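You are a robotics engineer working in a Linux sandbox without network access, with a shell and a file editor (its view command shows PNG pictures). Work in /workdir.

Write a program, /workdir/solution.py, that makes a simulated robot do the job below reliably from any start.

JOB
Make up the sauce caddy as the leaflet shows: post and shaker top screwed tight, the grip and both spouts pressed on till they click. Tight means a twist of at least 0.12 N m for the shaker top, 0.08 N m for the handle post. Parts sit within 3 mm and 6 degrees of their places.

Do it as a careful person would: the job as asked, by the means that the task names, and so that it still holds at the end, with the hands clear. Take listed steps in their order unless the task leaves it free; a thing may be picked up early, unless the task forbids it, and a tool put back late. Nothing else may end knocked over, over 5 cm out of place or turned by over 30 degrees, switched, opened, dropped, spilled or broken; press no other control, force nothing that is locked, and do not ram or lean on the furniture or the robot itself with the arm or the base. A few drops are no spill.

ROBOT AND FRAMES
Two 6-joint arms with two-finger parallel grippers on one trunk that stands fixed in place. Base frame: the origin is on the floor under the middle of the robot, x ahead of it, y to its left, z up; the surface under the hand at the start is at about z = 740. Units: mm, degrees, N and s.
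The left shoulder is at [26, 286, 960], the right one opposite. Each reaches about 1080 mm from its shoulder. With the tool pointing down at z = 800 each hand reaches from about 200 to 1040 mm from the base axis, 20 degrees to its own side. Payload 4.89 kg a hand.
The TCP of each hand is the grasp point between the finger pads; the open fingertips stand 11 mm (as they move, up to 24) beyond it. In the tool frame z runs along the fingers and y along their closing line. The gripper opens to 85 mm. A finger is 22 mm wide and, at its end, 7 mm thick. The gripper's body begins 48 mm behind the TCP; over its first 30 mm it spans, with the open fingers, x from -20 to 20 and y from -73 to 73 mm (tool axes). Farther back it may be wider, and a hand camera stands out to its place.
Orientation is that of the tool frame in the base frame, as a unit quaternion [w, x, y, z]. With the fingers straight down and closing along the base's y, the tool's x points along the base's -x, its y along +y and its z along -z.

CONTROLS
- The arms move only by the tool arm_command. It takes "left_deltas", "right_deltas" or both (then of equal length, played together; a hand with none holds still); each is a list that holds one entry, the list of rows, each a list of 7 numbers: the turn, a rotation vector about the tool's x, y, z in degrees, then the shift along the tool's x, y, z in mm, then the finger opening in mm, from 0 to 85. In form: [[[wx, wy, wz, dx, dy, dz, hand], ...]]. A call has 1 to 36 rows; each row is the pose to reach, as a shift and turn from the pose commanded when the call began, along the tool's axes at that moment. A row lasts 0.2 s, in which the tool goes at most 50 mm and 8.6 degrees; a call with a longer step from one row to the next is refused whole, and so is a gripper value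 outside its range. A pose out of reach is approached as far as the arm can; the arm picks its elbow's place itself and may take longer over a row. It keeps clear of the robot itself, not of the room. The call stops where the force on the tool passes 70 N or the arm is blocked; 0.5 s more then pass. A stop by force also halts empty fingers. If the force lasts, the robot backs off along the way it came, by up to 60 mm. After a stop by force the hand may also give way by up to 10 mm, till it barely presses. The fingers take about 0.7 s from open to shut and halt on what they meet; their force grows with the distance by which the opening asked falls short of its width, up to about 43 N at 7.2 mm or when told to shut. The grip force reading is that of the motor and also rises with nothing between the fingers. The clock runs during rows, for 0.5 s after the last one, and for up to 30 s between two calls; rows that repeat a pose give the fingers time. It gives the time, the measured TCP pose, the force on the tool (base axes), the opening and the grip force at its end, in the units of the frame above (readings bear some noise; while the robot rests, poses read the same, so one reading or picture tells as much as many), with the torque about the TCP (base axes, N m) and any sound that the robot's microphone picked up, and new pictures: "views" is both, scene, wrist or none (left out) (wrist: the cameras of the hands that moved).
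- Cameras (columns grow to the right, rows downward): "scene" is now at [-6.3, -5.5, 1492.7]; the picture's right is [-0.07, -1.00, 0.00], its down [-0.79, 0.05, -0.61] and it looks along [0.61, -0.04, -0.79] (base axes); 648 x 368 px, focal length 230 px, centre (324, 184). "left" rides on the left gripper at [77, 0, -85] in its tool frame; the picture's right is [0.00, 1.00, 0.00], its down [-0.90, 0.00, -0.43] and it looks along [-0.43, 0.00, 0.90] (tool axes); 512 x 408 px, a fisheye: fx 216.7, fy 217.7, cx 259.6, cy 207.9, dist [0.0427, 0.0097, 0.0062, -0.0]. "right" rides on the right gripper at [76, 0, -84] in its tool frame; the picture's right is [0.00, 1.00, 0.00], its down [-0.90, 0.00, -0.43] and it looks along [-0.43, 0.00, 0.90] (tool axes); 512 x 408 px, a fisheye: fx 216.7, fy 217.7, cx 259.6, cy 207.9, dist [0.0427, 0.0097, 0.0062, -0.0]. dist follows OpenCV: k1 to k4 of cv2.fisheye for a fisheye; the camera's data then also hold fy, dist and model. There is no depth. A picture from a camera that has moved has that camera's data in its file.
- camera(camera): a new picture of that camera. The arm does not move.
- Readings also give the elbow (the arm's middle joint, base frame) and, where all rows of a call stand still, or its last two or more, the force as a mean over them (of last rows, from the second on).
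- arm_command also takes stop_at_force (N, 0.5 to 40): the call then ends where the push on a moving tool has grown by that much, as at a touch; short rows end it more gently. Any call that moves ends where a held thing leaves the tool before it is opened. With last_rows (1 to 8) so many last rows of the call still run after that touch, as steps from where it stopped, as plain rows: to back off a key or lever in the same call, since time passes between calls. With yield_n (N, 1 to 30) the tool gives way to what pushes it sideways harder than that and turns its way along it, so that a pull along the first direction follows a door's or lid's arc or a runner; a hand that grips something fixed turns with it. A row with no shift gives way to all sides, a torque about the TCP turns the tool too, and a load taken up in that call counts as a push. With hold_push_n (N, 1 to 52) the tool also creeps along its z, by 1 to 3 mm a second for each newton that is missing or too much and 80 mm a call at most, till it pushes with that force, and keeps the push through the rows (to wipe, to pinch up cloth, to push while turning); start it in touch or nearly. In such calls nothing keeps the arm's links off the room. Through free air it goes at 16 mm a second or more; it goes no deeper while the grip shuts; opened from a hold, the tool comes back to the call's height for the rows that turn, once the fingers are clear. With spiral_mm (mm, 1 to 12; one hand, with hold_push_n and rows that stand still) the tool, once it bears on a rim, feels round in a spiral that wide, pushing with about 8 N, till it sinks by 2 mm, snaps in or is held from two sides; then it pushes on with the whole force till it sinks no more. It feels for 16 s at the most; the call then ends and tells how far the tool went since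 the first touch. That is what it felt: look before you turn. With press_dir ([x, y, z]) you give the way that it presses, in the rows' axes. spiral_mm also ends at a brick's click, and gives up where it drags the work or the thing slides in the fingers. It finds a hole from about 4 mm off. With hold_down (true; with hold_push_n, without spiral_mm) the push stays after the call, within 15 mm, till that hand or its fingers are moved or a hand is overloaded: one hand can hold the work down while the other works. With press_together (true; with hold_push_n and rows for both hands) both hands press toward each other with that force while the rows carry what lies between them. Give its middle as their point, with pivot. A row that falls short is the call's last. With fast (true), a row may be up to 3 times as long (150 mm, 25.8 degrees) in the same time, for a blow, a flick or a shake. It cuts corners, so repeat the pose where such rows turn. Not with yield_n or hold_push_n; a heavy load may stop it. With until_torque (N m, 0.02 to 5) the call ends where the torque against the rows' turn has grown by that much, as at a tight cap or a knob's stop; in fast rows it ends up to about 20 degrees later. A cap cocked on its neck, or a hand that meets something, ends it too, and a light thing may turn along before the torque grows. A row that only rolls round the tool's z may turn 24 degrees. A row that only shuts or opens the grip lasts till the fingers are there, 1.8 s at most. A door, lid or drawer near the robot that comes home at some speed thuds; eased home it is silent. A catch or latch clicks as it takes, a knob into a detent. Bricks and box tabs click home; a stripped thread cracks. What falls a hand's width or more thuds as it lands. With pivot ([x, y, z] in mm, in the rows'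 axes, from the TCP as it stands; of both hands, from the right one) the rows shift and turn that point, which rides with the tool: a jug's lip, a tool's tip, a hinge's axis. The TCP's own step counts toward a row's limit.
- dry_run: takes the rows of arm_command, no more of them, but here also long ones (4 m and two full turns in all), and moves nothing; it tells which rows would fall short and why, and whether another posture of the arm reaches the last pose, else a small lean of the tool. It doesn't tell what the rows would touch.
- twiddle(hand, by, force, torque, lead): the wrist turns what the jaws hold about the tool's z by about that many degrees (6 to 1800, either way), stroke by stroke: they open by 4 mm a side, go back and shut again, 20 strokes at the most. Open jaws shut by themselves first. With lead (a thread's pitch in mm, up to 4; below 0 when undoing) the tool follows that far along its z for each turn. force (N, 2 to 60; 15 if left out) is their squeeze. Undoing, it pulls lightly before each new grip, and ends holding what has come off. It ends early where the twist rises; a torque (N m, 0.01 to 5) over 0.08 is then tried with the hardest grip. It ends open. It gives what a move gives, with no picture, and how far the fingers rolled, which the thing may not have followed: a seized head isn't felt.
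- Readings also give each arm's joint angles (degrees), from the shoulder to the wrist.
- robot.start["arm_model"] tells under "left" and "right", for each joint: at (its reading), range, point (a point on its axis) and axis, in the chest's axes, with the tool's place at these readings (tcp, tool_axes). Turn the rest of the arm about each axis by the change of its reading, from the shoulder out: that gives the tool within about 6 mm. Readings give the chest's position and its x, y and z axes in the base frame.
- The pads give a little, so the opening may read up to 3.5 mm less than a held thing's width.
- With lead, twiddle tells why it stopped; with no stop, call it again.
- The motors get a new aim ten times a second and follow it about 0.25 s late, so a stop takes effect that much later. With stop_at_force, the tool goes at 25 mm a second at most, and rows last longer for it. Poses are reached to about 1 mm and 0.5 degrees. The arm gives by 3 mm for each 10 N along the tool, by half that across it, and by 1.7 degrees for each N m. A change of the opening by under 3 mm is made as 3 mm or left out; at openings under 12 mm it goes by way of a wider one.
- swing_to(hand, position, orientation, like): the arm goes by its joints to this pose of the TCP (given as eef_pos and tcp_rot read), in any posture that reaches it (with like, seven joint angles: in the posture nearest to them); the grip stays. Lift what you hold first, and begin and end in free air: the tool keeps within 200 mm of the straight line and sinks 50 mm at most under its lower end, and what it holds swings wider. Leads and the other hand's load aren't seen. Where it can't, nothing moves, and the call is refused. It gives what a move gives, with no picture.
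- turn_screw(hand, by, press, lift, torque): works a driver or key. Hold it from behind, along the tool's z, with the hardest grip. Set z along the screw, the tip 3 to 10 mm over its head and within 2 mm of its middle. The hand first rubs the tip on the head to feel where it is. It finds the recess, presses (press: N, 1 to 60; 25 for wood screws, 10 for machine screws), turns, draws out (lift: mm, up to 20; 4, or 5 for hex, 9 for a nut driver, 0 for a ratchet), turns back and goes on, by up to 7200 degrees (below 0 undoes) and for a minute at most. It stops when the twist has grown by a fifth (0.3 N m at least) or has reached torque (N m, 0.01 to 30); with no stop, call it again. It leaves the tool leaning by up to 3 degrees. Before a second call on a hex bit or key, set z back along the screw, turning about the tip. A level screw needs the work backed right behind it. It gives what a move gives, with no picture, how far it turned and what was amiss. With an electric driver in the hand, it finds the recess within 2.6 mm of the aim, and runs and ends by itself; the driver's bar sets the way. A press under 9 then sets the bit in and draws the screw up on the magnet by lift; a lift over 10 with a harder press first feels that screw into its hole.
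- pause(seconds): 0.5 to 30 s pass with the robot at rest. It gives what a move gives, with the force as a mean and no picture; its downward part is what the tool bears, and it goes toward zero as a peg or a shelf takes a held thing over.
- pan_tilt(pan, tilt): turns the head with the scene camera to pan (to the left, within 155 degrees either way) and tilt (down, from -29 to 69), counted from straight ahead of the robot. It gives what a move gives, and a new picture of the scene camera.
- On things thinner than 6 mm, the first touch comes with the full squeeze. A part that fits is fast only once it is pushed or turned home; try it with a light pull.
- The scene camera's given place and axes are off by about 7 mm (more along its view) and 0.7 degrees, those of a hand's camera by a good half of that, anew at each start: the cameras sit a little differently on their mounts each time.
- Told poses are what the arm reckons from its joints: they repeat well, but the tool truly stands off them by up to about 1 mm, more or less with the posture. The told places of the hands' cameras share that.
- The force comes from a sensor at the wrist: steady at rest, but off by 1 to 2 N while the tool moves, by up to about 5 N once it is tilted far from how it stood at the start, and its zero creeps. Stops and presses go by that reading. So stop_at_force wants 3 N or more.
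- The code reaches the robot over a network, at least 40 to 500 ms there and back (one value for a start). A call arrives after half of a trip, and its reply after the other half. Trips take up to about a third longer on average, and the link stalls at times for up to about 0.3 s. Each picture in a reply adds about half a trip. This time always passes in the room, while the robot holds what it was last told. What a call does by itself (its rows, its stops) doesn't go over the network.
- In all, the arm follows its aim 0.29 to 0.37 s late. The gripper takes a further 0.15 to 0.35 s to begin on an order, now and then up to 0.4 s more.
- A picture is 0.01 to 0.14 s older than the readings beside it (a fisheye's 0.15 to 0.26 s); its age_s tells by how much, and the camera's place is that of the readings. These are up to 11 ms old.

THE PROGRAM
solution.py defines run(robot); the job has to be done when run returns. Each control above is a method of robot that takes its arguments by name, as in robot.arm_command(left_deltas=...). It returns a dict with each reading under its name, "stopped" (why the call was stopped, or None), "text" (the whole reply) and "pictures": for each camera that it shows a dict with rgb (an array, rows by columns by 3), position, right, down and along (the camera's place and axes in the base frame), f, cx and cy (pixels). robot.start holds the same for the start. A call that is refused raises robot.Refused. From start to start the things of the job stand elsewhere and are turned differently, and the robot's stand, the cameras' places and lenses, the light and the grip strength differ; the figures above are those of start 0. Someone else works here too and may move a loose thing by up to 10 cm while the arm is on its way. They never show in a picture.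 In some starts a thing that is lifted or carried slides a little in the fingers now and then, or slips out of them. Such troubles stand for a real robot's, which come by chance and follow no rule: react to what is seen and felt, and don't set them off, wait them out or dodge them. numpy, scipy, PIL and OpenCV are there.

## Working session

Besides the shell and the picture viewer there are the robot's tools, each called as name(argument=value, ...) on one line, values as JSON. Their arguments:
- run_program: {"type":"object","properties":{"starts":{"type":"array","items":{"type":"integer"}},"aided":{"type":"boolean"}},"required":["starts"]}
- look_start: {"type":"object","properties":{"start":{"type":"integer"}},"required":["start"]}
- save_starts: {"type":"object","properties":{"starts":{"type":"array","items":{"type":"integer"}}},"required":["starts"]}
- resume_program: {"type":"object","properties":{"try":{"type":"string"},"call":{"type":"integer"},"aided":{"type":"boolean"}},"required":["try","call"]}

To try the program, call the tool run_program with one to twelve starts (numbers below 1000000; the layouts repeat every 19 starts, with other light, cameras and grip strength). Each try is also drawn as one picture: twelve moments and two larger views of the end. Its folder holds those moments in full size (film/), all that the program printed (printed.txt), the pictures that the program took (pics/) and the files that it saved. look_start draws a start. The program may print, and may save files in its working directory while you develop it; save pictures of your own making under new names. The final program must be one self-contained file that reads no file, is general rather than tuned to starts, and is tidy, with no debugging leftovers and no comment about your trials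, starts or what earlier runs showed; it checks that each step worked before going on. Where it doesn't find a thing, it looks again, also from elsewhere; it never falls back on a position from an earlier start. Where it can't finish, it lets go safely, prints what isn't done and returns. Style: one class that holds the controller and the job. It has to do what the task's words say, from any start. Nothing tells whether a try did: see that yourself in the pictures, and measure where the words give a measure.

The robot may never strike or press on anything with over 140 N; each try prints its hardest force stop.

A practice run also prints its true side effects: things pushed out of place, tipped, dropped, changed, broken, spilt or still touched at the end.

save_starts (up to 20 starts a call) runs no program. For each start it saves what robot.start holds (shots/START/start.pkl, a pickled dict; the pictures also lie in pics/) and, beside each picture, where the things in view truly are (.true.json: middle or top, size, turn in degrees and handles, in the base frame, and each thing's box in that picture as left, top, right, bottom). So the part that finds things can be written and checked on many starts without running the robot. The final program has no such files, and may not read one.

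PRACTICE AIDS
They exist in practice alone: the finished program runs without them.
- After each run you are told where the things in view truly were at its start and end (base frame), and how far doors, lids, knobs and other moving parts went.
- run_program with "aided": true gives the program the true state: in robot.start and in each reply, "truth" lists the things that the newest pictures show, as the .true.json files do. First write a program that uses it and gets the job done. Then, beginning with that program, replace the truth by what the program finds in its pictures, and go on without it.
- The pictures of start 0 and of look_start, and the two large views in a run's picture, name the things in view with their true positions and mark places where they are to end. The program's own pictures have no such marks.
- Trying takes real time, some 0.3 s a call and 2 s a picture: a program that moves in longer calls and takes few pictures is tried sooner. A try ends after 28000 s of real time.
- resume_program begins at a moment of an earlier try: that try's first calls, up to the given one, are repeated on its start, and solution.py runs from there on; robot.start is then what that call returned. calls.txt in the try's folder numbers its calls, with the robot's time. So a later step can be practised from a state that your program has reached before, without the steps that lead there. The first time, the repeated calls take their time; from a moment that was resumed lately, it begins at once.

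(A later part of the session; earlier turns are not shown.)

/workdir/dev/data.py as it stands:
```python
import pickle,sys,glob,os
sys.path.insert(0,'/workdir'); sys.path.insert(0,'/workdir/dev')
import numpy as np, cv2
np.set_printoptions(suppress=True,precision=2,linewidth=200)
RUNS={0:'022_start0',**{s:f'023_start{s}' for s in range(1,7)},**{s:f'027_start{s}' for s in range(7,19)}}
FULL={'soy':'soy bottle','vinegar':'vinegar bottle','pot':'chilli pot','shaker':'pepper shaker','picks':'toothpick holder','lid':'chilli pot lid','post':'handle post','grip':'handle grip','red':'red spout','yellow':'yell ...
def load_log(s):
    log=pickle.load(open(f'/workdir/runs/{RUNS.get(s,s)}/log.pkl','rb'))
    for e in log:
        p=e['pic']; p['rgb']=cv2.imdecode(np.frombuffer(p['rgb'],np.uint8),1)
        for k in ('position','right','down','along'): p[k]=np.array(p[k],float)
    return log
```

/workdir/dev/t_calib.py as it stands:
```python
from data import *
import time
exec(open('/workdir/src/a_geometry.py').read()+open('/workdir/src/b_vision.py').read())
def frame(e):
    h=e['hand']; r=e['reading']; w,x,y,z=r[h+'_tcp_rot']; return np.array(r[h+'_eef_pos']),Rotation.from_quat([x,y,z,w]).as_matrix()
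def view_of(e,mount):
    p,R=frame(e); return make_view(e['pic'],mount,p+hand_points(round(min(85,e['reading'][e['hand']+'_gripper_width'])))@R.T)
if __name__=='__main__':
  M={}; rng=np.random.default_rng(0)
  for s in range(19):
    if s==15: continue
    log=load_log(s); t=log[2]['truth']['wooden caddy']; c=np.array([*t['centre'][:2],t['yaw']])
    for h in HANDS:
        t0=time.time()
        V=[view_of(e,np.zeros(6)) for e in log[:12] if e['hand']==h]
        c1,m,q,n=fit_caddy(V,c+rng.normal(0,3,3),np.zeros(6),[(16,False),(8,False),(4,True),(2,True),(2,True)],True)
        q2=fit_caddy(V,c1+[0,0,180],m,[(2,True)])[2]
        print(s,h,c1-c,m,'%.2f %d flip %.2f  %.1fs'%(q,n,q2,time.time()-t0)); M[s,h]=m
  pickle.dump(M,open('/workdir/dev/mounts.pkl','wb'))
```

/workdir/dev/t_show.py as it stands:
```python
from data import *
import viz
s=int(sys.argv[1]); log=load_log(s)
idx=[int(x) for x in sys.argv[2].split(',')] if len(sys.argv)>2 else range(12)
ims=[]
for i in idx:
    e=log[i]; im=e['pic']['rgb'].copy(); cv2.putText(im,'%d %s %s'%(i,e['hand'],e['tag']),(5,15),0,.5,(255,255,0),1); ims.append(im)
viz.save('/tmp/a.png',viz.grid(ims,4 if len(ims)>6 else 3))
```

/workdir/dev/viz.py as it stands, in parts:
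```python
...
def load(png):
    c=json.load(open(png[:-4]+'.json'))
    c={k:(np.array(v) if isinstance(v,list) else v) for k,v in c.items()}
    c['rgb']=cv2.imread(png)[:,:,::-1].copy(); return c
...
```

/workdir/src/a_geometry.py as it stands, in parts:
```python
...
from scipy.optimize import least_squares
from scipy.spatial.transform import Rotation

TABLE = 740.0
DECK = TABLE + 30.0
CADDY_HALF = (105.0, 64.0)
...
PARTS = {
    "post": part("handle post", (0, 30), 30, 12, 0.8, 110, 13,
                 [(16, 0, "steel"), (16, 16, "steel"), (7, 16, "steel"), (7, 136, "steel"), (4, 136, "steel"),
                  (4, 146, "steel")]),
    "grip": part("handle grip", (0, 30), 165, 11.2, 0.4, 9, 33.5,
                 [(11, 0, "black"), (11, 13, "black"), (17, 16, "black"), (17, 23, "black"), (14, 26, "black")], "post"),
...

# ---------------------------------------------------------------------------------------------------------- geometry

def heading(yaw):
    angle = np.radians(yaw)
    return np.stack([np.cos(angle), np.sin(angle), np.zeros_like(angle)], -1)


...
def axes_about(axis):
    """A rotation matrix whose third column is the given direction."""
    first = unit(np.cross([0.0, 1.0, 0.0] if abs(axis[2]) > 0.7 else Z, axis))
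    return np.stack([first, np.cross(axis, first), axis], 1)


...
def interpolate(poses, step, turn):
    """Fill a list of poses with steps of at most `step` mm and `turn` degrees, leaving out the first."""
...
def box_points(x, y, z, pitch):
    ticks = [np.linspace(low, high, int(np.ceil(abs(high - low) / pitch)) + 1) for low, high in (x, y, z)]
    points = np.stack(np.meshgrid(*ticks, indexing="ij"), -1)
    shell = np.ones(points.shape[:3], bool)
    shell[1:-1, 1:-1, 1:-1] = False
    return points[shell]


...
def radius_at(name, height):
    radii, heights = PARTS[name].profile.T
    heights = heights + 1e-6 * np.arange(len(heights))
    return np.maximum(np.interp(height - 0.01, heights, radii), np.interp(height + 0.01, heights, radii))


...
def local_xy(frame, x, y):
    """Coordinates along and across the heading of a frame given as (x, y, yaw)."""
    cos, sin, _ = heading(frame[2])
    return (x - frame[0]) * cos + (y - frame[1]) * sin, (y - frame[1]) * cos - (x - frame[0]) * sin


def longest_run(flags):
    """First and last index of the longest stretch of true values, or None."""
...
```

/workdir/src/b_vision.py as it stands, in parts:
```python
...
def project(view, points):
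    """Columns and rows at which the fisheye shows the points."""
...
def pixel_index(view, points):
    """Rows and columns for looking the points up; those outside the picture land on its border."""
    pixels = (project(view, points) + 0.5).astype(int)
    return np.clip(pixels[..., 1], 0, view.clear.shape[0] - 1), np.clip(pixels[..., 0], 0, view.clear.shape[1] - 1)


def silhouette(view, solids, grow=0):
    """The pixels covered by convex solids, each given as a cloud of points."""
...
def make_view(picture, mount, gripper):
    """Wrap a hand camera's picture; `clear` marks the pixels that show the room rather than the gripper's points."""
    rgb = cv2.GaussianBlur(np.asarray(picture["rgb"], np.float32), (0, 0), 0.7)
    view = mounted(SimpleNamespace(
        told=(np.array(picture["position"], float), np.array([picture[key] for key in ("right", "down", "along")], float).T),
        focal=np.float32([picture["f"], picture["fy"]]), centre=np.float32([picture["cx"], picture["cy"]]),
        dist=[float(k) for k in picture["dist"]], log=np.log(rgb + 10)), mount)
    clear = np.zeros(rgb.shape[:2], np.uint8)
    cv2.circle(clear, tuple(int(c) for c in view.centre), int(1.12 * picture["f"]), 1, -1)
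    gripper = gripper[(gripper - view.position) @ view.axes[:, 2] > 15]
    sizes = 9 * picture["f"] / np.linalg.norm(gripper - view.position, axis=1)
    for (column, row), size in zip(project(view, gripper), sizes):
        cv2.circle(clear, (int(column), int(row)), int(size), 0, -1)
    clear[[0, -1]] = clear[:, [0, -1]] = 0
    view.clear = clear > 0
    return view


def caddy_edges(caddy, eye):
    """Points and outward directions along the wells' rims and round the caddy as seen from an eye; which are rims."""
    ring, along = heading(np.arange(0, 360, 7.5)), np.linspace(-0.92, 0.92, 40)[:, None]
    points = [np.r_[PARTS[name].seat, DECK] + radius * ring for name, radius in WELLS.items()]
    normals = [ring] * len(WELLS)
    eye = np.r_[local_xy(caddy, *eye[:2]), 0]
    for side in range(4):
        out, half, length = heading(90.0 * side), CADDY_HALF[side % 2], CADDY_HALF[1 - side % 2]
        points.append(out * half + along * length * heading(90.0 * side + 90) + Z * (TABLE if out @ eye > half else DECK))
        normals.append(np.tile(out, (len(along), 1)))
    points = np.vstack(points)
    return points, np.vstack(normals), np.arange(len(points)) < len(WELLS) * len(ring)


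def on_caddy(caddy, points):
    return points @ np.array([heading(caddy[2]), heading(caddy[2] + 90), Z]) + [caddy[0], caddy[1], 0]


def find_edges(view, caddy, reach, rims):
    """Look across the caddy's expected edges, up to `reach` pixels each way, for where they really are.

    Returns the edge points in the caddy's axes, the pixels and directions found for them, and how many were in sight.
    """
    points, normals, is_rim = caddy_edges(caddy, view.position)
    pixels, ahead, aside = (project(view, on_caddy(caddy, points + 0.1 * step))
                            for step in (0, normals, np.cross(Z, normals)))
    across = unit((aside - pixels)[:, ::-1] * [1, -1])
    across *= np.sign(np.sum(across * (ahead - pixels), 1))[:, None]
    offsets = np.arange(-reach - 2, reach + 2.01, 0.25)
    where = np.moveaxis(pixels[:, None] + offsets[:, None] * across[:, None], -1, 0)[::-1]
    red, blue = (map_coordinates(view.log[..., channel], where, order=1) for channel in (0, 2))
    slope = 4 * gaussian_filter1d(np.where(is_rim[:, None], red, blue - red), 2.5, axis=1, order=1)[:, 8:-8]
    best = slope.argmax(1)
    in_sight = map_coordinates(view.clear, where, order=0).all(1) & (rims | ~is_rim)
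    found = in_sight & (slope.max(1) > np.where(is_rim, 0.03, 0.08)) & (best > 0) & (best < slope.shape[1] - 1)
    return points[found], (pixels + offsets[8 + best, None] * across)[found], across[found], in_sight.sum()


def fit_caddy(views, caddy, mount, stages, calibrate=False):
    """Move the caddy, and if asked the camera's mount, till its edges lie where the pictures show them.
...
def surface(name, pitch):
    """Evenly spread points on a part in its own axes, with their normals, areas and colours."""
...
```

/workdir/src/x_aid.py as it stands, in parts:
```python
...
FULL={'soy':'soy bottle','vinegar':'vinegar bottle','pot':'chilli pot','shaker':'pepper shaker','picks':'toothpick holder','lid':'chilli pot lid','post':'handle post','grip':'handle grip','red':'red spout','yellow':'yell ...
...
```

View /tmp/a.png

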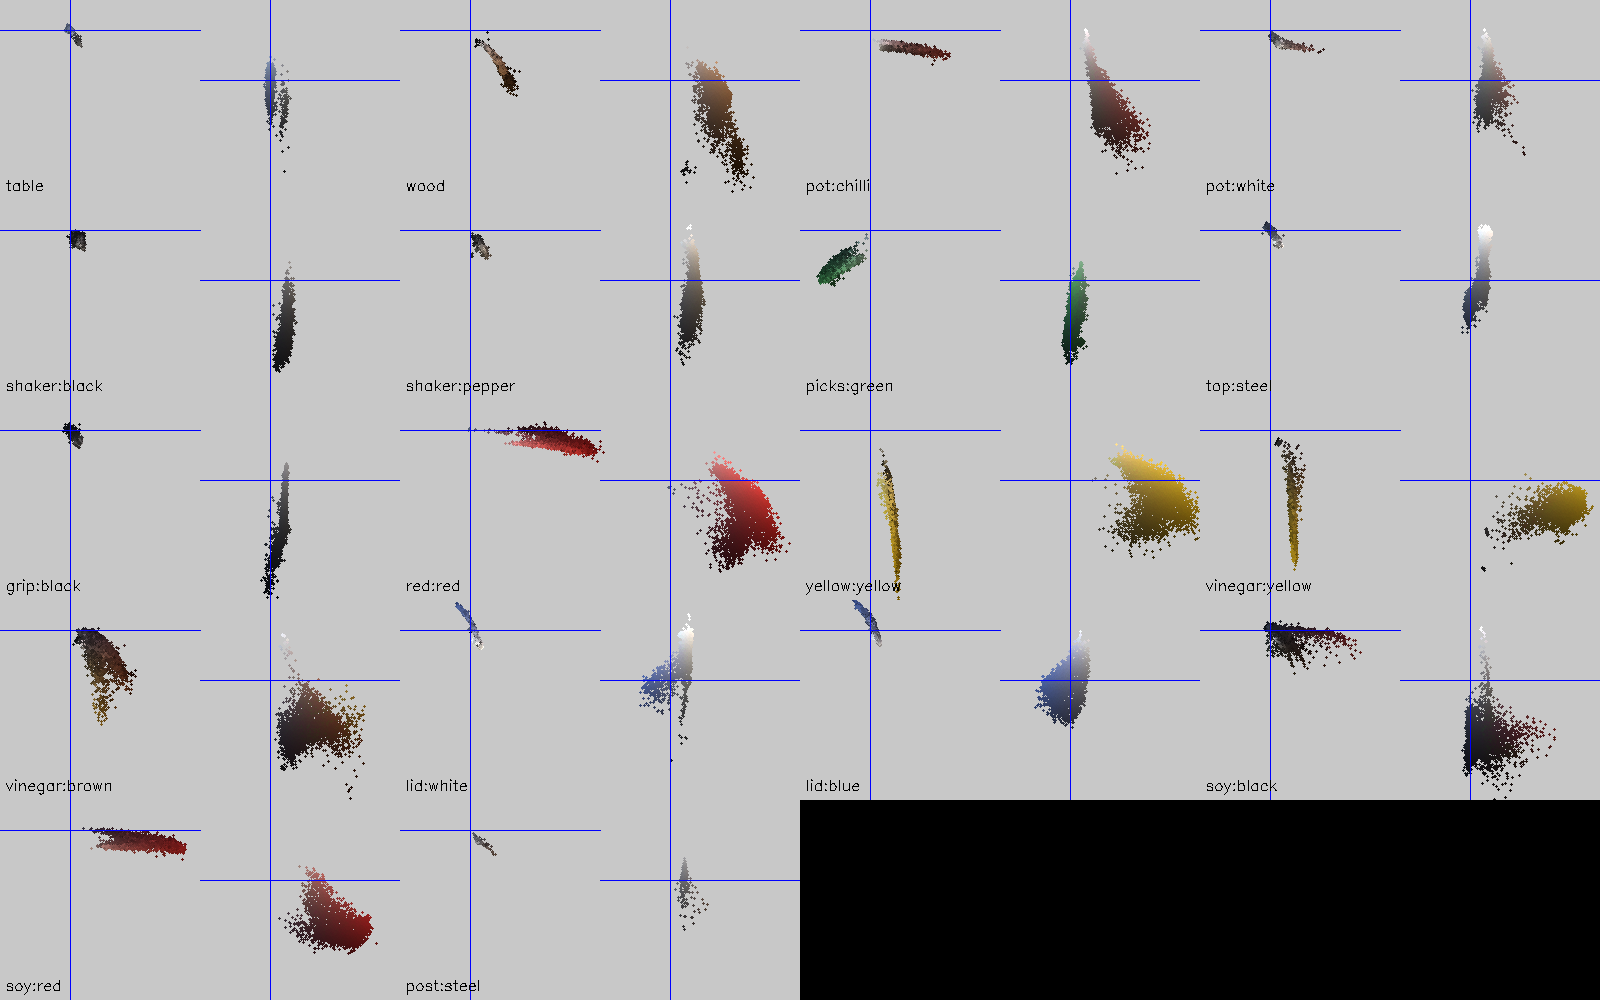

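```bash
cd /workdir && python3 - <<'E'
s=open('src/b_vision.py').read()
s=s.replace('''dist=[float(k) for k in picture["dist"]], log=np.log(rgb + 10)), mount)''','''dist=[float(k) for k in picture["dist"]], log=np.log(rgb + 10), likeness={}), mount)''')
s=s.replace('''    view.clear = clear > 0
    return view
''','''    view.clear = clear > 0
    red, green, blue = np.moveaxis(view.log, -1, 0)
    view.tones = np.stack([red - green, blue - green, (red + green + blue) / 3])
    return view


def balance(view, tint=None):
    """Measure a view's tones against the table's, the bluest large area unless its tint is given; return that tint."""
    tones = view.tones[:, view.clear]
    if tint is None:
        blueness = tones[1] - tones[0]
        tint = np.median(tones[:2, blueness > np.percentile(blueness, 92)], 1)
    for reach in (0.08, 0.06, 0.05):
        table = tones[:, np.hypot(*(tones[:2] - tint[:, None])) < reach]
        if table.shape[1] > 1500:
            tint = np.median(table[:2], 1)
    lightness = np.percentile((table if table.shape[1] > 300 else tones)[2], 55)
    view.tones = view.tones - np.float32([*tint, lightness])[:, None, None]
    return tint


def likeness(view, colour):
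    """For each pixel, from 0 to 1, how well it fits a colour."""
    if colour not in view.likeness:
        (a0, b0), (a1, b1), spread, (darkest, lightest) = COLOURS[colour]
        a, b, light = view.tones[0] - a0, view.tones[1] - b0, view.tones[2]
        share = np.clip((a * (a1 - a0) + b * (b1 - b0)) / ((a1 - a0) ** 2 + (b1 - b0) ** 2), 0, 1)
        off = ((a - share * (a1 - a0)) ** 2 + (b - share * (b1 - b0)) ** 2) / spread ** 2
        off += ((light - np.clip(light, darkest, lightest)) / 0.22) ** 2
        view.likeness[colour] = (np.exp(-0.5 * off) * view.clear).astype(np.float16)
    return view.likeness[colour]


def sample(views, points, image):
    """The mean, over the views that have each point in sight, of what image(view) holds there; 0 if none has."""
    total, count = 0.0, 1e-3
    for view in views:
        index = pixel_index(view, points)
        total, count = total + image(view)[index].astype(np.float32) * view.clear[index], count + view.clear[index]
    return total / count


def grid(xs, ys, z):
    return np.stack(np.broadcast_arrays(xs[:, None], ys[None, :], z), -1).astype(np.float32)


def find_table(views):
    """The near, far, right and left edge of the blue table top, or None."""
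    xs, ys = np.arange(150, 1150, 4.0), np.arange(-700, 700, 4.0)
    blue = np.max([sample([view], grid(xs, ys, TABLE), lambda view: likeness(view, "table")) for view in views], 0) > 0.6
    blue = cv2.morphologyEx(blue.astype(np.uint8), cv2.MORPH_OPEN, np.ones((5, 5), np.uint8))
    rows, columns = longest_run(blue.sum(1) > 10), longest_run(blue.sum(0) > 10)
    if rows is None or columns is None or rows[1] - rows[0] < 60 or columns[1] - columns[0] < 100:
        return None
    return np.r_[xs[list(rows)], ys[list(columns)]]


def on_leaflet(leaflets, across, up):
    """Points on the leaflet's face, for any number of leaflet poses; below zero, `up` runs out over the table."""
    leaflets = np.asarray(leaflets, np.float32)[..., None, :]
    into = np.where(up > 0, 0.259 * up, up)[:, None] * heading(leaflets[..., 2])
    return leaflets * [1, 1, 0] + into + across[:, None] * heading(leaflets[..., 2] + 90) + Z * (TABLE + 0.966 * np.maximum(up, 0))[:, None]


def find_leaflet(views, table):
    """Look for the white sheet's lower margin, with no white before it and beside it."""
    along, ends = np.linspace(-200, 200, 21), np.repeat([-1, 1], 4)
    rises = np.tile([6, 14, 22, 30], 2)
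    across = np.r_[along, 204 * ends, along, along, 218 * ends]
    up = np.r_[along * 0 + 5, rises, along * 0 - 5, along * 0 - 12, rises]
    weights = np.r_[along * 0 + 2, ends * 0 + 2, along * 0 - 1, along * 0 - 1, ends * 0 - 2]

    def score(leaflets):
        return sample(views, on_leaflet(leaflets, across, up), lambda view: likeness(view, "paper")) @ weights / 58

    guesses = np.stack(np.meshgrid(np.arange(table[0] + 150, table[1] + 1, 6), np.arange(table[2] + 150, table[3] - 149, 12),
                                   np.arange(-9, 9.1, 3)), -1).reshape(-1, 3)
    return climb(score, guesses[score(guesses).argmax()], np.array([3, 8, 1.0]), 3)


def climb(score, values, steps, halvings):
    """Pattern search for the values with the best score, halving the steps whenever it comes to rest."""
    offsets = np.stack(np.meshgrid(*[[0, -1, 1] if step else [0] for step in steps]), -1).reshape(-1, len(steps))
    for _ in range(40):
        scores = score(values + offsets * steps)
        values = values + offsets[scores.argmax()] * steps
        if scores.argmax() == 0:
            steps, halvings = steps / 2, halvings - 1
            if halvings < 0:
                break
    return values, scores.max()


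def find_caddy(views, table):
    """Look for a wooden rectangle of the caddy's size on the table; which way round it stands is left open."""
    inside = grid(np.linspace(-98, 98, 8), np.linspace(-57, 57, 5), DECK).reshape(-1, 3)
    ring = box_points((-117, 117), (-76, 76), (DECK, DECK), 24)
    ring = ring[(abs(ring[:, 0]) > 116) | (abs(ring[:, 1]) > 75)]
    points, weights = np.vstack([inside, ring]), np.r_[np.ones(len(inside)) / len(inside), -np.ones(len(ring)) / len(ring)]

    def score(caddies):
        return sample(views, on_caddy(caddies, points), lambda view: likeness(view, "wood")) @ weights

    cells = grid(np.arange(table[0] + 40, table[1] - 40, 12), np.arange(table[2] + 40, table[3] - 40, 12), DECK).reshape(-1, 3)
    cells = cells[np.argsort(-sample(views, cells, lambda view: likeness(view, "wood")))[:400]]
    guesses = np.vstack([cells * [1, 1, 0] + Z * yaw for yaw in range(0, 180, 10)])
    return climb(score, guesses[score(guesses).argmax()], np.array([6, 6, 4.0]), 2)
''')
s=s.replace('''def on_caddy(caddy, points):
    return points @ np.array([heading(caddy[2]), heading(caddy[2] + 90), Z]) + [caddy[0], caddy[1], 0]
''','''def on_caddy(caddies, points):
    """Points given in the caddy's axes, for any number of caddy poses."""
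    caddies = np.asarray(caddies, float)[..., None, :3]
    u, v, z = points.T[:, :, None]
    return caddies * [1, 1, 0] + u * heading(caddies[..., 2]) + v * heading(caddies[..., 2] + 90) + z * Z
''')
open('src/b_vision.py','w').write(s)
s=open('src/a_geometry.py').read()
s=s.replace('''

# ---------------------------------------------------------------------------------------------------------- geometry
''','''# Colours against the table's, in logarithms: the palest and the deepest (red - green, blue - green), the spread about
# the line between them, and the range of lightness.
COLOURS = {
    "table": ((-0.01, 0.01), (0.02, -0.03), 0.035, (-0.7, 0.3)),
    "wood": ((0.24, -0.27), (0.50, -0.68), 0.06, (-1.5, 0.2)),
    "paper": ((0.11, -0.17), (0.16, -0.30), 0.05, (-0.2, 1.0)),
    "white": ((0.10, -0.15), (0.14, -0.21), 0.045, (-0.4, 1.0)),
    "steel": ((0.08, -0.10), (0.12, -0.18), 0.045, (-0.15, 1.2)),
    "black": ((0.04, -0.05), (0.14, -0.16), 0.055, (-2.5, -0.35)),
    "pepper": ((0.11, -0.15), (0.20, -0.30), 0.045, (-0.8, 0.4)),
    "chilli": ((0.16, -0.18), (0.80, -0.27), 0.06, (-1.0, 0.5)),
    "brown": ((0.22, -0.12), (0.65, -0.55), 0.10, (-1.3, -0.15)),
    "red": ((0.60, -0.12), (1.55, -0.22), 0.11, (-1.1, 0.3)),
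    "yellow": ((0.23, -0.62), (0.36, -1.90), 0.07, (-1.0, 0.4)),
    "green": ((-0.22, -0.34), (-0.62, -0.62), 0.09, (-1.4, 0.2)),
    "blue": ((-0.03, 0.10), (-0.18, 0.38), 0.05, (-0.7, 0.3)),
}


# ---------------------------------------------------------------------------------------------------------- geometry
''')
open('src/a_geometry.py','w').write(s)
E
cd dev && cat > t_room.py <<'E'
from t_calib import *
M=pickle.load(open('mounts.pkl','rb'))
def views_of(s,log,idx,cal=True):
    V=[];tint={}
    for i in idx:
        e=log[i]; v=view_of(e,M[s,e['hand']] if cal else np.zeros(6)); t=balance(v,tint.get(e['hand'])); tint.setdefault(e['hand'],t); V.append(v)
    return V,tint
if __name__=='__main__':
  for s in range(19):
    if s==15: continue
    log=load_log(s); T=log[11]['truth']; t=T['wooden caddy']; c=np.array([*t['centre'][:2],t['yaw']])
    t=T['caddy leaflet']; L=np.array([*(np.array(t['centre'])-73*heading(t['yaw']+90))[:2],t['yaw']+90])
    for idx,cal in ((range(2),False),(range(12),True)):
        t0=time.time(); V,tint=views_of(s,log,idx,cal)
        tb=find_table(V); l,q=find_leaflet(V,tb); c1,q2=find_caddy(V,tb); d=c1-c; d[2]=(d[2]+90)%180-90
        print(s,tb,tb[1]-tb[0],tb[3]-tb[2],'leaf',l-L,'%.2f'%q,'far-foot %.0f'%(tb[1]-L[0]),'cad',d,'%.2f'%q2,'%.1fs'%(time.time()-t0))
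E
python3 t_room.py
```

```text
0 [ 298.  790. -384.  340.] 492.0 724.0 leaf [ 2.46  0.55 -0.75] 0.98 far-foot 151 cad [ 3. -3.  2.] 0.90 0.5s
0 [ 298.  790. -384.  340.] 492.0 724.0 leaf [ 1.33 -0.45 -0.38] 0.99 far-foot 151 cad [1.5 1.5 1. ] 0.89 1.9s
1 [ 354.  846. -488.  236.] 492.0 724.0 leaf [ 7.96 -1.45 -0.88] 0.83 far-foot 161 cad [ 0.5 -2.  -1. ] 0.87 0.4s
1 [ 350.  842. -484.  236.] 492.0 720.0 leaf [ 2.83 -1.45  0.38] 0.94 far-foot 157 cad [2.5 2.  0. ] 0.89 2.0s
2 [ 450.  830. -388.  340.] 380.0 728.0 leaf [ 6.5   1.   -0.38] 0.73 far-foot 37 cad [ 21.5 -76.  -88. ] 0.40 0.3s
2 [ 450.  942. -384.  336.] 492.0 720.0 leaf [0.88 0.   0.38] 0.88 far-foot 149 cad [-4.  0.  0.] 0.89 2.0s
3 [ 450.  862. -384.  340.] 412.0 724.0 leaf [ 5.99 -2.27 -0.88] 0.78 far-foot 70 cad [ 22.5 -71.5 -89. ] 0.52 0.3s
3 [ 450.  942. -384.  336.] 492.0 720.0 leaf [ 1.86 -2.27 -0.12] 0.94 far-foot 150 cad [-4.5  2.   0. ] 0.88 2.0s
4 [ 398.  826. -332.  392.] 428.0 724.0 leaf [-0.4   1.36  0.38] 0.90 far-foot 96 cad [-3.  4.  0.] 0.83 0.3s
4 [ 402.  894. -332.  388.] 492.0 720.0 leaf [3.22 0.36 0.25] 0.98 far-foot 164 cad [ 1.  -0.5  1. ] 0.91 2.1s
5 [ 494.  842. -436.  280.] 348.0 716.0 leaf [-26.89 -32.73  -8.38] 0.23 far-foot -7 cad [-16.  -4.   3.] 0.54 0.3s
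5 [ 498.  994. -432.  284.] 496.0 716.0 leaf [ 1.86  0.27 -0.38] 0.97 far-foot 145 cad [ 0.  -1.5  1. ] 0.87 2.0s
6 [ 394.  854. -336.  388.] 460.0 724.0 leaf [-0.5 -4.   0. ] 0.88 far-foot 107 cad [-7.5  0.5  0. ] 0.84 0.3s
6 [ 402.  890. -332.  388.] 488.0 720.0 leaf [ 2.62  2.   -0.25] 0.98 far-foot 143 cad [-1.  6.  0.] 0.89 2.0sTraceback (most recent call last):
  File "/workdir/dev/t_room.py", line 15, in <module>
    tb=find_table(V); l,q=find_leaflet(V,tb); c1,q2=find_caddy(V,tb); d=c1-c; d[2]=(d[2]+90)%180-90
                          ~~~~~~~~~~~~^^^^^^
  File "<string>", line 383, in find_leaflet
TypeError: 'NoneType' object is not subscriptable
```

```bash
cd /workdir/dev && python3 t_show.py 7 0,1,2,6,7,11 && python3 - <<'E'
from t_room import *
log=load_log(7)
V,t=views_of(7,log,range(12),False); print(t)
for v in V: print(likeness(v,'table').astype(float).mean())
E
```

```text
{'left': array([-0.05,  0.13], dtype=float32), 'right': array([-0.11,  0.14], dtype=float32)}
0.14979317071750606
0.1968338153006591
0.23882781236213357
0.18293951580377396
0.17834496773481506
0.15754130177368758
0.1862555315741452
0.24799978909740114
0.1804211206572112
0.18289890534851663
0.23086848942701038
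0.24292575437935096
```

View /tmp/a.png

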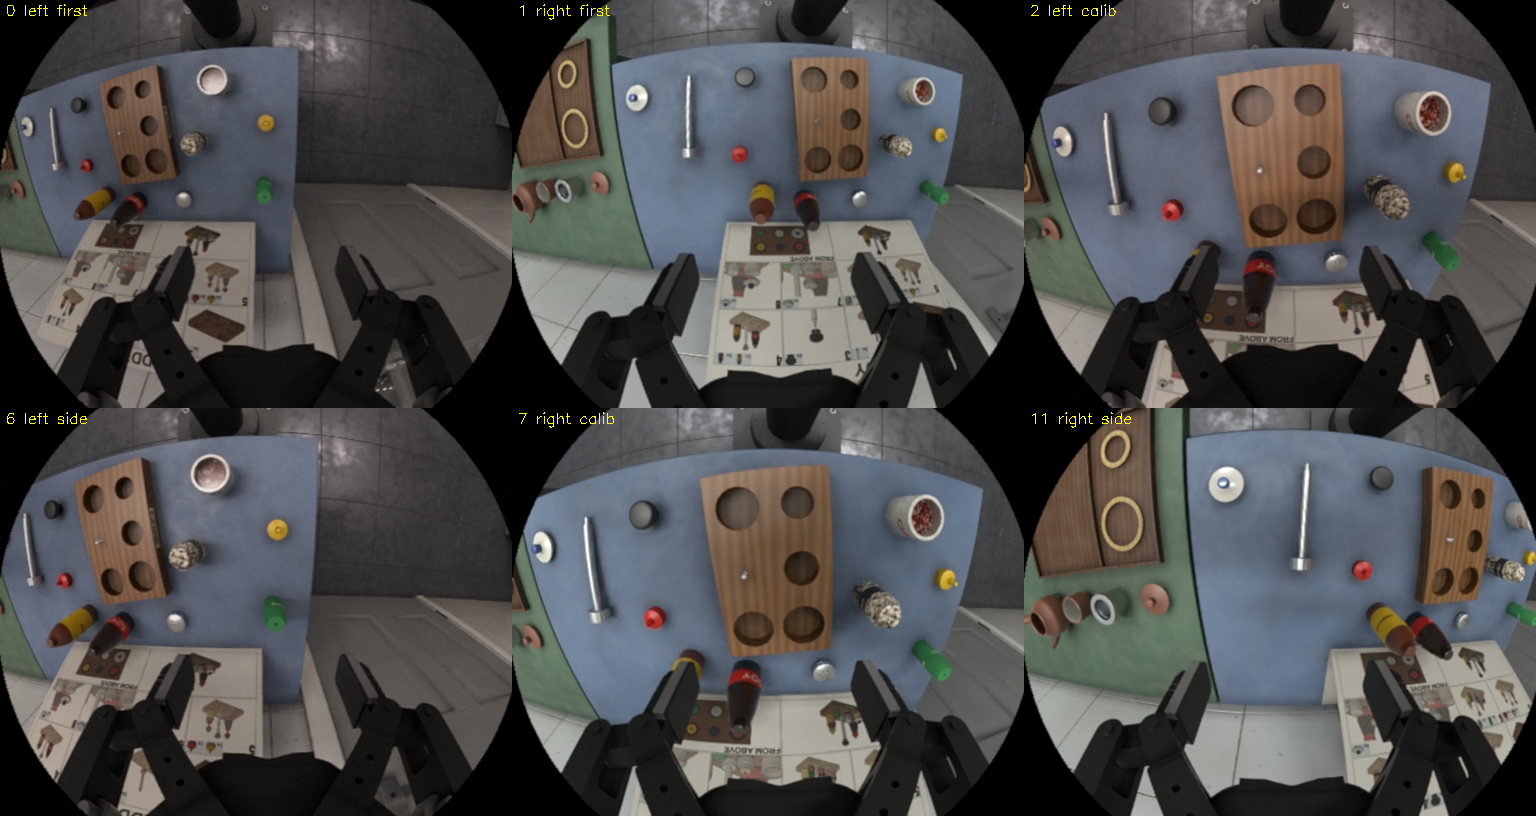

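```bash
cd /workdir && python3 - <<'E'
s=open('src/b_vision.py').read()
old=s[s.index("    blue = cv2.morphologyEx(blue"):s.index("def on_leaflet")]
s=s.replace(old,'''    blue = cv2.morphologyEx(blue.astype(np.uint8), cv2.MORPH_OPEN, np.ones((5, 5), np.uint8))
    _, labels, stats, _ = cv2.connectedComponentsWithStats(blue)
    rows, columns = np.nonzero(blue & (stats[labels, cv2.CC_STAT_AREA] > 700))
    if len(rows) < 3000:
        return None
    return np.r_[np.percentile(xs[rows], [0.3, 99.8]), np.percentile(ys[columns], [0.3, 99.7])]


''')
open('src/b_vision.py','w').write(s)
E
cd dev && sed -i 's/((range(2),False),(range(12),True))/(((0,1,6,11),False),(range(12),True))/' t_room.py && python3 t_room.py
```

```text
0 [ 302.  786. -384.  336.] 484.0 720.0 leaf [ 2.33 -1.45 -0.88] 0.97 far-foot 147 cad [ 2.5 -3.  -1. ] 0.87 0.9s
0 [ 302.  782. -384.  336.] 480.0 720.0 leaf [ 1.58  0.55 -0.62] 0.99 far-foot 143 cad [1.  1.5 1. ] 0.89 1.9s
1 [ 350.  838. -488.  236.] 488.0 724.0 leaf [ 8.08 -6.45  0.  ] 0.94 far-foot 153 cad [ 1. -2.  0.] 0.88 0.8s
1 [ 354.  842. -484.  236.] 488.0 720.0 leaf [ 2.71 -1.45  0.38] 0.94 far-foot 157 cad [2. 2. 1.] 0.90 2.2s
2 [ 450.  930. -388.  336.] 480.0 724.0 leaf [4.25 0.   0.25] 0.88 far-foot 137 cad [-5.5 -4.   1. ] 0.80 0.7s
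2 [ 450.  938. -384.  336.] 488.0 720.0 leaf [0.88 0.   0.38] 0.88 far-foot 145 cad [-4.  0.  0.] 0.89 2.4s
3 [ 450.  938. -384.  336.] 488.0 720.0 leaf [ 6.36 -4.27  0.12] 0.85 far-foot 146 cad [-3.  2.  0.] 0.85 0.8s
3 [ 450.  942. -384.  332.] 492.0 716.0 leaf [ 1.86 -2.27 -0.12] 0.94 far-foot 150 cad [-4.5  2.   0. ] 0.88 2.2s
4 [ 398.  858. -332.  388.] 460.0 720.0 leaf [1.1  4.36 0.25] 0.97 far-foot 128 cad [-3.   5.5  0. ] 0.88 0.7s
4 [ 402.  890. -332.  384.] 488.0 716.0 leaf [3.22 0.36 0.25] 0.98 far-foot 160 cad [ 1.  -0.5  1. ] 0.91 2.3s
5 [ 494.  986. -436.  280.] 492.0 716.0 leaf [ 0.11 -7.73 -0.25] 0.96 far-foot 137 cad [-2.5 -5.5 -1. ] 0.86 0.9s
5 [ 498.  990. -432.  284.] 492.0 716.0 leaf [ 1.86  0.27 -0.38] 0.97 far-foot 141 cad [ 0.  -1.5  1. ] 0.87 2.3s
6 [ 394.  874. -332.  388.] 480.0 720.0 leaf [-1.25 -1.   -0.62] 0.95 far-foot 127 cad [-6.  0.  0.] 0.87 0.8s
6 [ 402.  890. -332.  384.] 488.0 716.0 leaf [ 2.62  2.   -0.25] 0.98 far-foot 143 cad [-1.  6.  0.] 0.89 2.2s
7 [ 298.  790. -492.  240.] 492.0 732.0 leaf [4.88 1.   0.75] 0.80 far-foot 147 cad [4. 5. 0.] 0.86 0.8s
7 [ 302.  794. -484.  236.] 492.0 720.0 leaf [ 1.75 -1.    0.  ] 0.86 far-foot 151 cad [ 0.5 -0.5  1. ] 0.88 2.2s
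8 [ 298.  798. -392.  340.] 500.0 732.0 leaf [4.12 3.   0.75] 0.86 far-foot 155 cad [ 0. -2.  0.] 0.90 0.8s
8 [ 302.  794. -384.  336.] 492.0 720.0 leaf [2.12 0.   0.12] 0.95 far-foot 151 cad [-2.  3. -1.] 0.86 2.4s
9 [ 398.  870. -380.  332.] 472.0 712.0 leaf [-0.04 -0.55 -1.25] 0.87 far-foot 133 cad [-7.5 -2.   0. ] 0.86 0.9s
9 [ 402.  886. -384.  336.] 484.0 720.0 leaf [ 2.46 -3.55 -0.5 ] 0.87 far-foot 149 cad [-2.   1.5 -1. ] 0.88 2.4s
10 [ 302.  794. -436.  280.] 492.0 716.0 leaf [ 7.75 -6.    0.75] 0.71 far-foot 175 cad [ 3.5 -3.  -1. ] 0.89 0.9s
10 [ 302.  794. -432.  284.] 492.0 716.0 leaf [ 2.88 -3.    0.62] 0.89 far-foot 175 cad [-2.5 -2.   1. ] 0.90 2.5s
11 [ 494.  982. -432.  296.] 488.0 728.0 leaf [ 4.5   3.   -1.62] 0.63 far-foot 140 cad [-2.5  4.   0. ] 0.83 0.9s
11 [ 498.  994. -432.  284.] 496.0 716.0 leaf [ 2.5  -3.   -0.12] 0.97 far-foot 152 cad [-3. -2. -1.] 0.85 2.5s
12 [ 446.  926. -380.  332.] 480.0 712.0 leaf [ 2.5  -2.   -0.62] 0.78 far-foot 133 cad [-3.  1. -1.] 0.88 0.8s
12 [ 450.  942. -384.  332.] 492.0 716.0 leaf [ 0.5   1.   -0.12] 0.95 far-foot 149 cad [-3.5 -1.5 -1. ] 0.90 2.4s
13 [ 346.  834. -284.  432.] 488.0 716.0 leaf [-2.51 -0.73  0.25] 0.94 far-foot 145 cad [-4.  1.  0.] 0.90 0.9s
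13 [ 350.  842. -284.  436.] 492.0 720.0 leaf [ 2.24  2.27 -0.12] 0.97 far-foot 153 cad [1.5 2.5 0. ] 0.91 2.7s
14 [ 450.  906. -436.  284.] 456.0 720.0 leaf [ 5.75 -4.   -0.75] 0.70 far-foot 113 cad [-4.5  0.5  0. ] 0.84 0.8s
14 [ 450.  942. -432.  288.] 492.0 720.0 leaf [1.62 1.   0.38] 0.96 far-foot 149 cad [-3.  3.  0.] 0.85 2.2s
16 [ 446.  926. -432.  280.] 480.0 712.0 leaf [ 1.08 -4.45  0.38] 0.84 far-foot 147 cad [-6.  -0.5  0. ] 0.88 0.8s
16 [ 450.  938. -436.  284.] 488.0 720.0 leaf [ 1.71 -1.45  0.12] 0.95 far-foot 159 cad [-5.   1.5  0. ] 0.88 2.2s
17 [ 442.  926. -284.  440.] 484.0 724.0 leaf [ 0.12 -3.   -0.12] 0.88 far-foot 138 cad [-7.5  2.   0. ] 0.81 0.7s
17 [ 450.  942. -284.  436.] 492.0 720.0 leaf [ 2.88 -1.    0.38] 0.96 far-foot 154 cad [-2.5  2.   1. ] 0.86 2.4s
18 [ 494.  974. -380.  332.] 480.0 712.0 leaf [-0.38 -3.    0.  ] 0.92 far-foot 132 cad [-3.5 -3.5  2. ] 0.82 0.8s
18 [ 498.  990. -384.  336.] 492.0 720.0 leaf [ 2.88  1.   -0.5 ] 0.94 far-foot 148 cad [ 2. -3.  2.] 0.88 2.3s
```

```bash
cd /workdir && sed -i 's/on_caddy(/placed(/g' src/b_vision.py dev/t_col.py && python3 - <<'E'
s=open('src/b_vision.py').read()
old=s[s.index("def placed(caddies"):s.index("def find_edges")]
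s=s.replace(old,'''def placed(frames, points):
    """Points given in the axes of a frame (x, y, yaw), for any number of frames."""
    frames = np.asarray(frames, points.dtype)[..., None, :3]
    cos, sin = np.cos(np.radians(frames[..., 2])), np.sin(np.radians(frames[..., 2]))
    u, v, z = points.T
    return np.stack(np.broadcast_arrays(frames[..., 0] + u * cos - v * sin, frames[..., 1] + u * sin + v * cos, z), -1)


''')
old=s[s.index("def on_leaflet"):s.index("def find_leaflet")]
s=s.replace(old,'''def on_leaflet(across, up):
    """Points on the leaflet's face in its own axes; below zero, `up` runs out over the table."""
    return np.stack(np.broadcast_arrays(np.minimum(0.259 * up, up), across, TABLE + 0.966 * np.maximum(up, 0)), -1)


''')
s=s.replace("on_leaflet(leaflets, across, up), lambda","placed(leaflets, on_leaflet(across, up)), lambda")
s+='''

def set_backdrop(view, table, leaflet, caddy):
    """Note for each pixel how well it fits what would show there if there were no parts."""
    corners = [[table[i] + (3, -3)[i], table[2 + j] + (3, -3)[j], TABLE, 0, 0] for i, j in ((0, 0), (0, 1), (1, 1), (1, 0), (0, 0))]
    outline = np.round(project(view, interpolate(corners, 20, 1)[:, :3])).astype(np.int32)
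    on_table = cv2.fillPoly(np.zeros(view.clear.shape, np.uint8), [outline], 1) > 0
    tent = [np.c_[on_leaflet(np.linspace(y, y + 71, 5)[:, None], np.array([-2.0, 150, 300])).reshape(-1, 3)]
            for y in np.linspace(-213, 142, 6)]
    on_table &= ~silhouette(view, [placed(leaflet, np.vstack([strip, strip * [0, 1, 0] + [146, 0, TABLE]])) for strip in tent])
    box = box_points((-CADDY_HALF[0], CADDY_HALF[0]), (-CADDY_HALF[1], CADDY_HALF[1]), (TABLE, DECK), 30)
    on_caddy = silhouette(view, [placed(caddy, box)], 2)
    grey = np.max([likeness(view, colour) for colour in ("paper", "white", "black", "pepper")], 0)
    view.backdrop = np.where(on_caddy, np.maximum(likeness(view, "wood"), likeness(view, "table")),
                             np.where(on_table, likeness(view, "table"), grey))
    view.plain = view.clear & (on_table | on_caddy)


@lru_cache(maxsize=None)
def attitudes(name):
    """The ways a part can rest, upright first: how far its axis is tilted, and how high its origin lies."""
    spec = PARTS[name]
    heights = np.arange(0.5, spec.height)
    centre = np.array([0, np.average(heights, weights=radius_at(name, heights) ** 2)])
    corners = np.vstack([spec.profile, spec.profile * [-1, 1]])
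    hull = ConvexHull(corners)
    found = [(90.0, 7.0)] if name == "post" else []  # with its foot over the table's edge
    for (out, up, offset), ends in zip(hull.equations, corners[hull.simplices]):
        before, after = sorted((ends - centre) @ [up, -out])
        if out > -1e-6 and before < 1 and after > -1 and after - before > 6:
            found.append((np.degrees(np.arccos(np.clip(-up, -1, 1))), -offset))
    return sorted(found)


def match(views, name, attitude, frames, pitch):
    """How many pixels speak for a part resting at each frame (x and y of its middle, azimuth), and how many could."""
    tilt, height = attitude
    points, normals, areas, colours = surface(name, pitch)
    turn = Rotation.from_euler("y", tilt, degrees=True).as_matrix()
    middle = Z * (height + turn[2, 2] * PARTS[name].height / 2)
    points, normals = (points - Z * PARTS[name].height / 2) @ turn.T + middle, normals @ turn.T
    kinds, kind = np.unique(colours, return_inverse=True)
    room_points = placed(frames, points.astype(np.float32))
    votes = weights = 0
    for view in views:
        eye = np.stack(np.broadcast_arrays(*local_xy(frames.T, *view.position[:2]), view.position[2]), -1) - middle
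        distance = np.linalg.norm(eye, axis=1, keepdims=True)
        facing = (eye @ normals.T - np.sum((points - middle) * normals, 1)) / distance
        weight = np.maximum(facing, 0) * areas * (view.focal[0] / distance) ** 2
        if "steel" in kinds:  # bright only where it does not mirror the table
            weight *= 2 * facing * normals[:, 2] - eye[:, 2:] / distance > -0.2
        index = pixel_index(view, room_points)
        weight *= view.free[index]
        fit = np.choose(kind, [likeness(view, colour)[index] for colour in kinds]).astype(np.float32)
        votes += np.sum(weight * (fit - view.backdrop[index]), 1)
        weights += np.sum(weight * view.plain[index], 1)
    return votes, weights


def find_part(views, name, spots, resting, others):
    """Search round the spots (x, y, height of the ground) for a part in any of the given attitudes.

    Returns its place, the share of its pixels that fit, and their number.
    """
    for view in views:
        view.free = view.clear & ~silhouette(view, [solid for other in others.items() for solid in slices(*other)], 1)
    guesses = []
    for tilt, height in resting:
        azimuths = np.arange(0, 360, 10 if PARTS[name].height > 100 else 30) if 1 < tilt < 179 else [0]
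        for ground in np.unique(spots[:, 2]):
            frames = np.vstack([spots[spots[:, 2] == ground] * [1, 1, 0] + Z * azimuth for azimuth in azimuths])
            attitude = (tilt, height + ground)
            votes = np.concatenate([match(views, name, attitude, batch, 9)[0]
                                    for batch in np.array_split(frames, len(frames) // 2000 + 1)])
            for _ in range(3):
                frame = frames[votes.argmax()]
                guesses.append((votes.max(), attitude, frame))
                turned = abs((frames[:, 2] - frame[2] + 180) % 360 - 180) > 45
                votes[(np.linalg.norm((frames - frame)[:, :2], axis=1) < 25) & ~turned] = -np.inf
    fits = [(*climb(lambda frames: match(views, name, attitude, frames, 3)[0], frame,
                    np.array([3, 3, 4.0 * (1 < attitude[0] < 179)]), 2), attitude)
            for _, attitude, frame in sorted(guesses, key=lambda guess: -guess[0])[:2 + 2 * len(resting)]]
    frame, votes, (tilt, height) = max(fits, key=lambda fit: fit[1])
    axis = heading(frame[2]) * np.sin(np.radians(tilt)) + Z * np.cos(np.radians(tilt))
    origin = np.r_[frame[:2] - axis[:2] * PARTS[name].height / 2, height]
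    return (origin, axis), votes / (match(views, name, (tilt, height), frame[None], 3)[1][0] + 30), votes


def slices(name, place):
    """A part as a few convex solids."""
    profile, ring = PARTS[name].profile, heading(np.arange(0, 360, 22.5))
    return [place[0] + np.vstack([ring * radius + Z * height for radius, height in pair]) @ axes_about(place[1]).T
            for pair in zip(profile, profile[1:]) if pair[1][1] > pair[0][1]]


def find_spots(views, table, caddy, others):
    """The cells of the table and of the caddy's deck on which most views show something not yet accounted for."""
    cells = grid(np.arange(table[0] - 6, table[1], 6), np.arange(table[2] - 6, table[3] + 7, 6), TABLE).reshape(-1, 3)
    u, v = local_xy(caddy, cells[:, 0], cells[:, 1])
    cells[(abs(u) < CADDY_HALF[0]) & (abs(v) < CADDY_HALF[1]), 2] = DECK
    odd, seen = 0.0, 0.0
    for view in views:
        index = pixel_index(view, cells + Z * 10)
        counts = (view.plain & ~silhouette(view, [solid for other in others.items() for solid in slices(*other)], 2))[index]
        odd, seen = odd + counts * (view.backdrop[index] < 0.5), seen + counts
    return cells[odd > 0.55 * seen + 0.05 * len(views)]
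'''
open('src/b_vision.py','w').write(s)
s=open('src/a_geometry.py').read()
s=s.replace("from scipy.spatial.transform","from scipy.spatial import ConvexHull\nfrom scipy.spatial.transform")
open('src/a_geometry.py','w').write(s)
E
cd dev && cat > t_parts.py <<'E'
from t_room import *
def true_place(t,n):
    a=heading(t['yaw'])*np.sin(np.radians(t['tilt']))+Z*np.cos(np.radians(t['tilt']))
    return np.array(t['centre'])-a*PARTS[n].height/2,a
def room(s,log):
    V,tint=views_of(s,log,range(12)); tb=find_table(V); l,q=find_leaflet(V,tb); t=log[11]['truth']['wooden caddy']; c=np.array([*t['centre'][:2],t['yaw']])
    c=fit_caddy(V[2:5],c,M[s,'left'],[(4,True),(2,True)])[0]
    return V,tint,tb,l,c
ORDER=['soy','vinegar','pot','shaker','picks','lid','red','yellow','post','top','grip']
if __name__=='__main__':
  for n in PARTS: print(n,np.round(attitudes(n),1).tolist())
  for s in map(int,sys.argv[1:]):
    log=load_log(s); T=log[11]['truth']; V,tint,tb,l,c=room(s,log); t0=time.time()
    for v in V: set_backdrop(v,tb,l,c)
    P={}; out=[]
    for n in ORDER:
        spots=find_spots(V,tb,c,P)
        A=attitudes(n); A=A[1:] if n=='post' else A[:1]
        p,q,v=find_part(V,n,spots,A,P); P[n]=p
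        d=p[0]+p[1]*PARTS[n].height/2-T[FULL[n]]['centre']
        out.append('%s %.1f q%.2f%s'%(n,np.linalg.norm(d[:2]),q,' (%d, %.0f/%d)'%(len(spots),np.degrees(np.arccos(p[1][2])),T[FULL[n]]['tilt']) if n=='post' else ''))
    print(s,' | '.join(out),'%.0fs'%(time.time()-t0))
E
python3 t_parts.py 0 3 7
```

```text
post [[0.0, -0.0], [90.0, 7.0], [94.3, 17.2], [180.0, 146.0]]
grip [[0.0, -0.0], [69.4, 10.3], [90.0, 17.0], [180.0, 26.0]]
soy [[0.0, -0.0], [90.0, 23.0], [180.0, 108.0]]
vinegar [[0.0, -0.0], [90.0, 21.0], [180.0, 118.0]]
red [[0.0, -0.0], [90.0, 14.0], [123.0, 19.9]]
yellow [[0.0, -0.0], [90.0, 14.0], [123.0, 19.9]]
pot [[0.0, -0.0], [90.0, 24.0], [180.0, 52.0]]
shaker [[0.0, -0.0], [90.0, 18.0], [180.0, 73.0]]
picks [[0.0, -0.0], [90.0, 15.5], [180.0, 72.0]]
top [[0.0, -0.0], [90.0, 17.5]]
lid [[0.0, -0.0], [133.5, 23.6], [180.0, 28.0]]Traceback (most recent call last):
  File "/workdir/dev/t_parts.py", line 19, in <module>
    p,q,v=find_part(V,n,spots,A,P); P[n]=p
          ~~~~~~~~~^^^^^^^^^^^^^^^
  File "<string>", line 572, in find_part
  File "<string>", line 545, in match
  File "<string>", line 225, in local_xy
ValueError: too many values to unpack (expected 3)
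```

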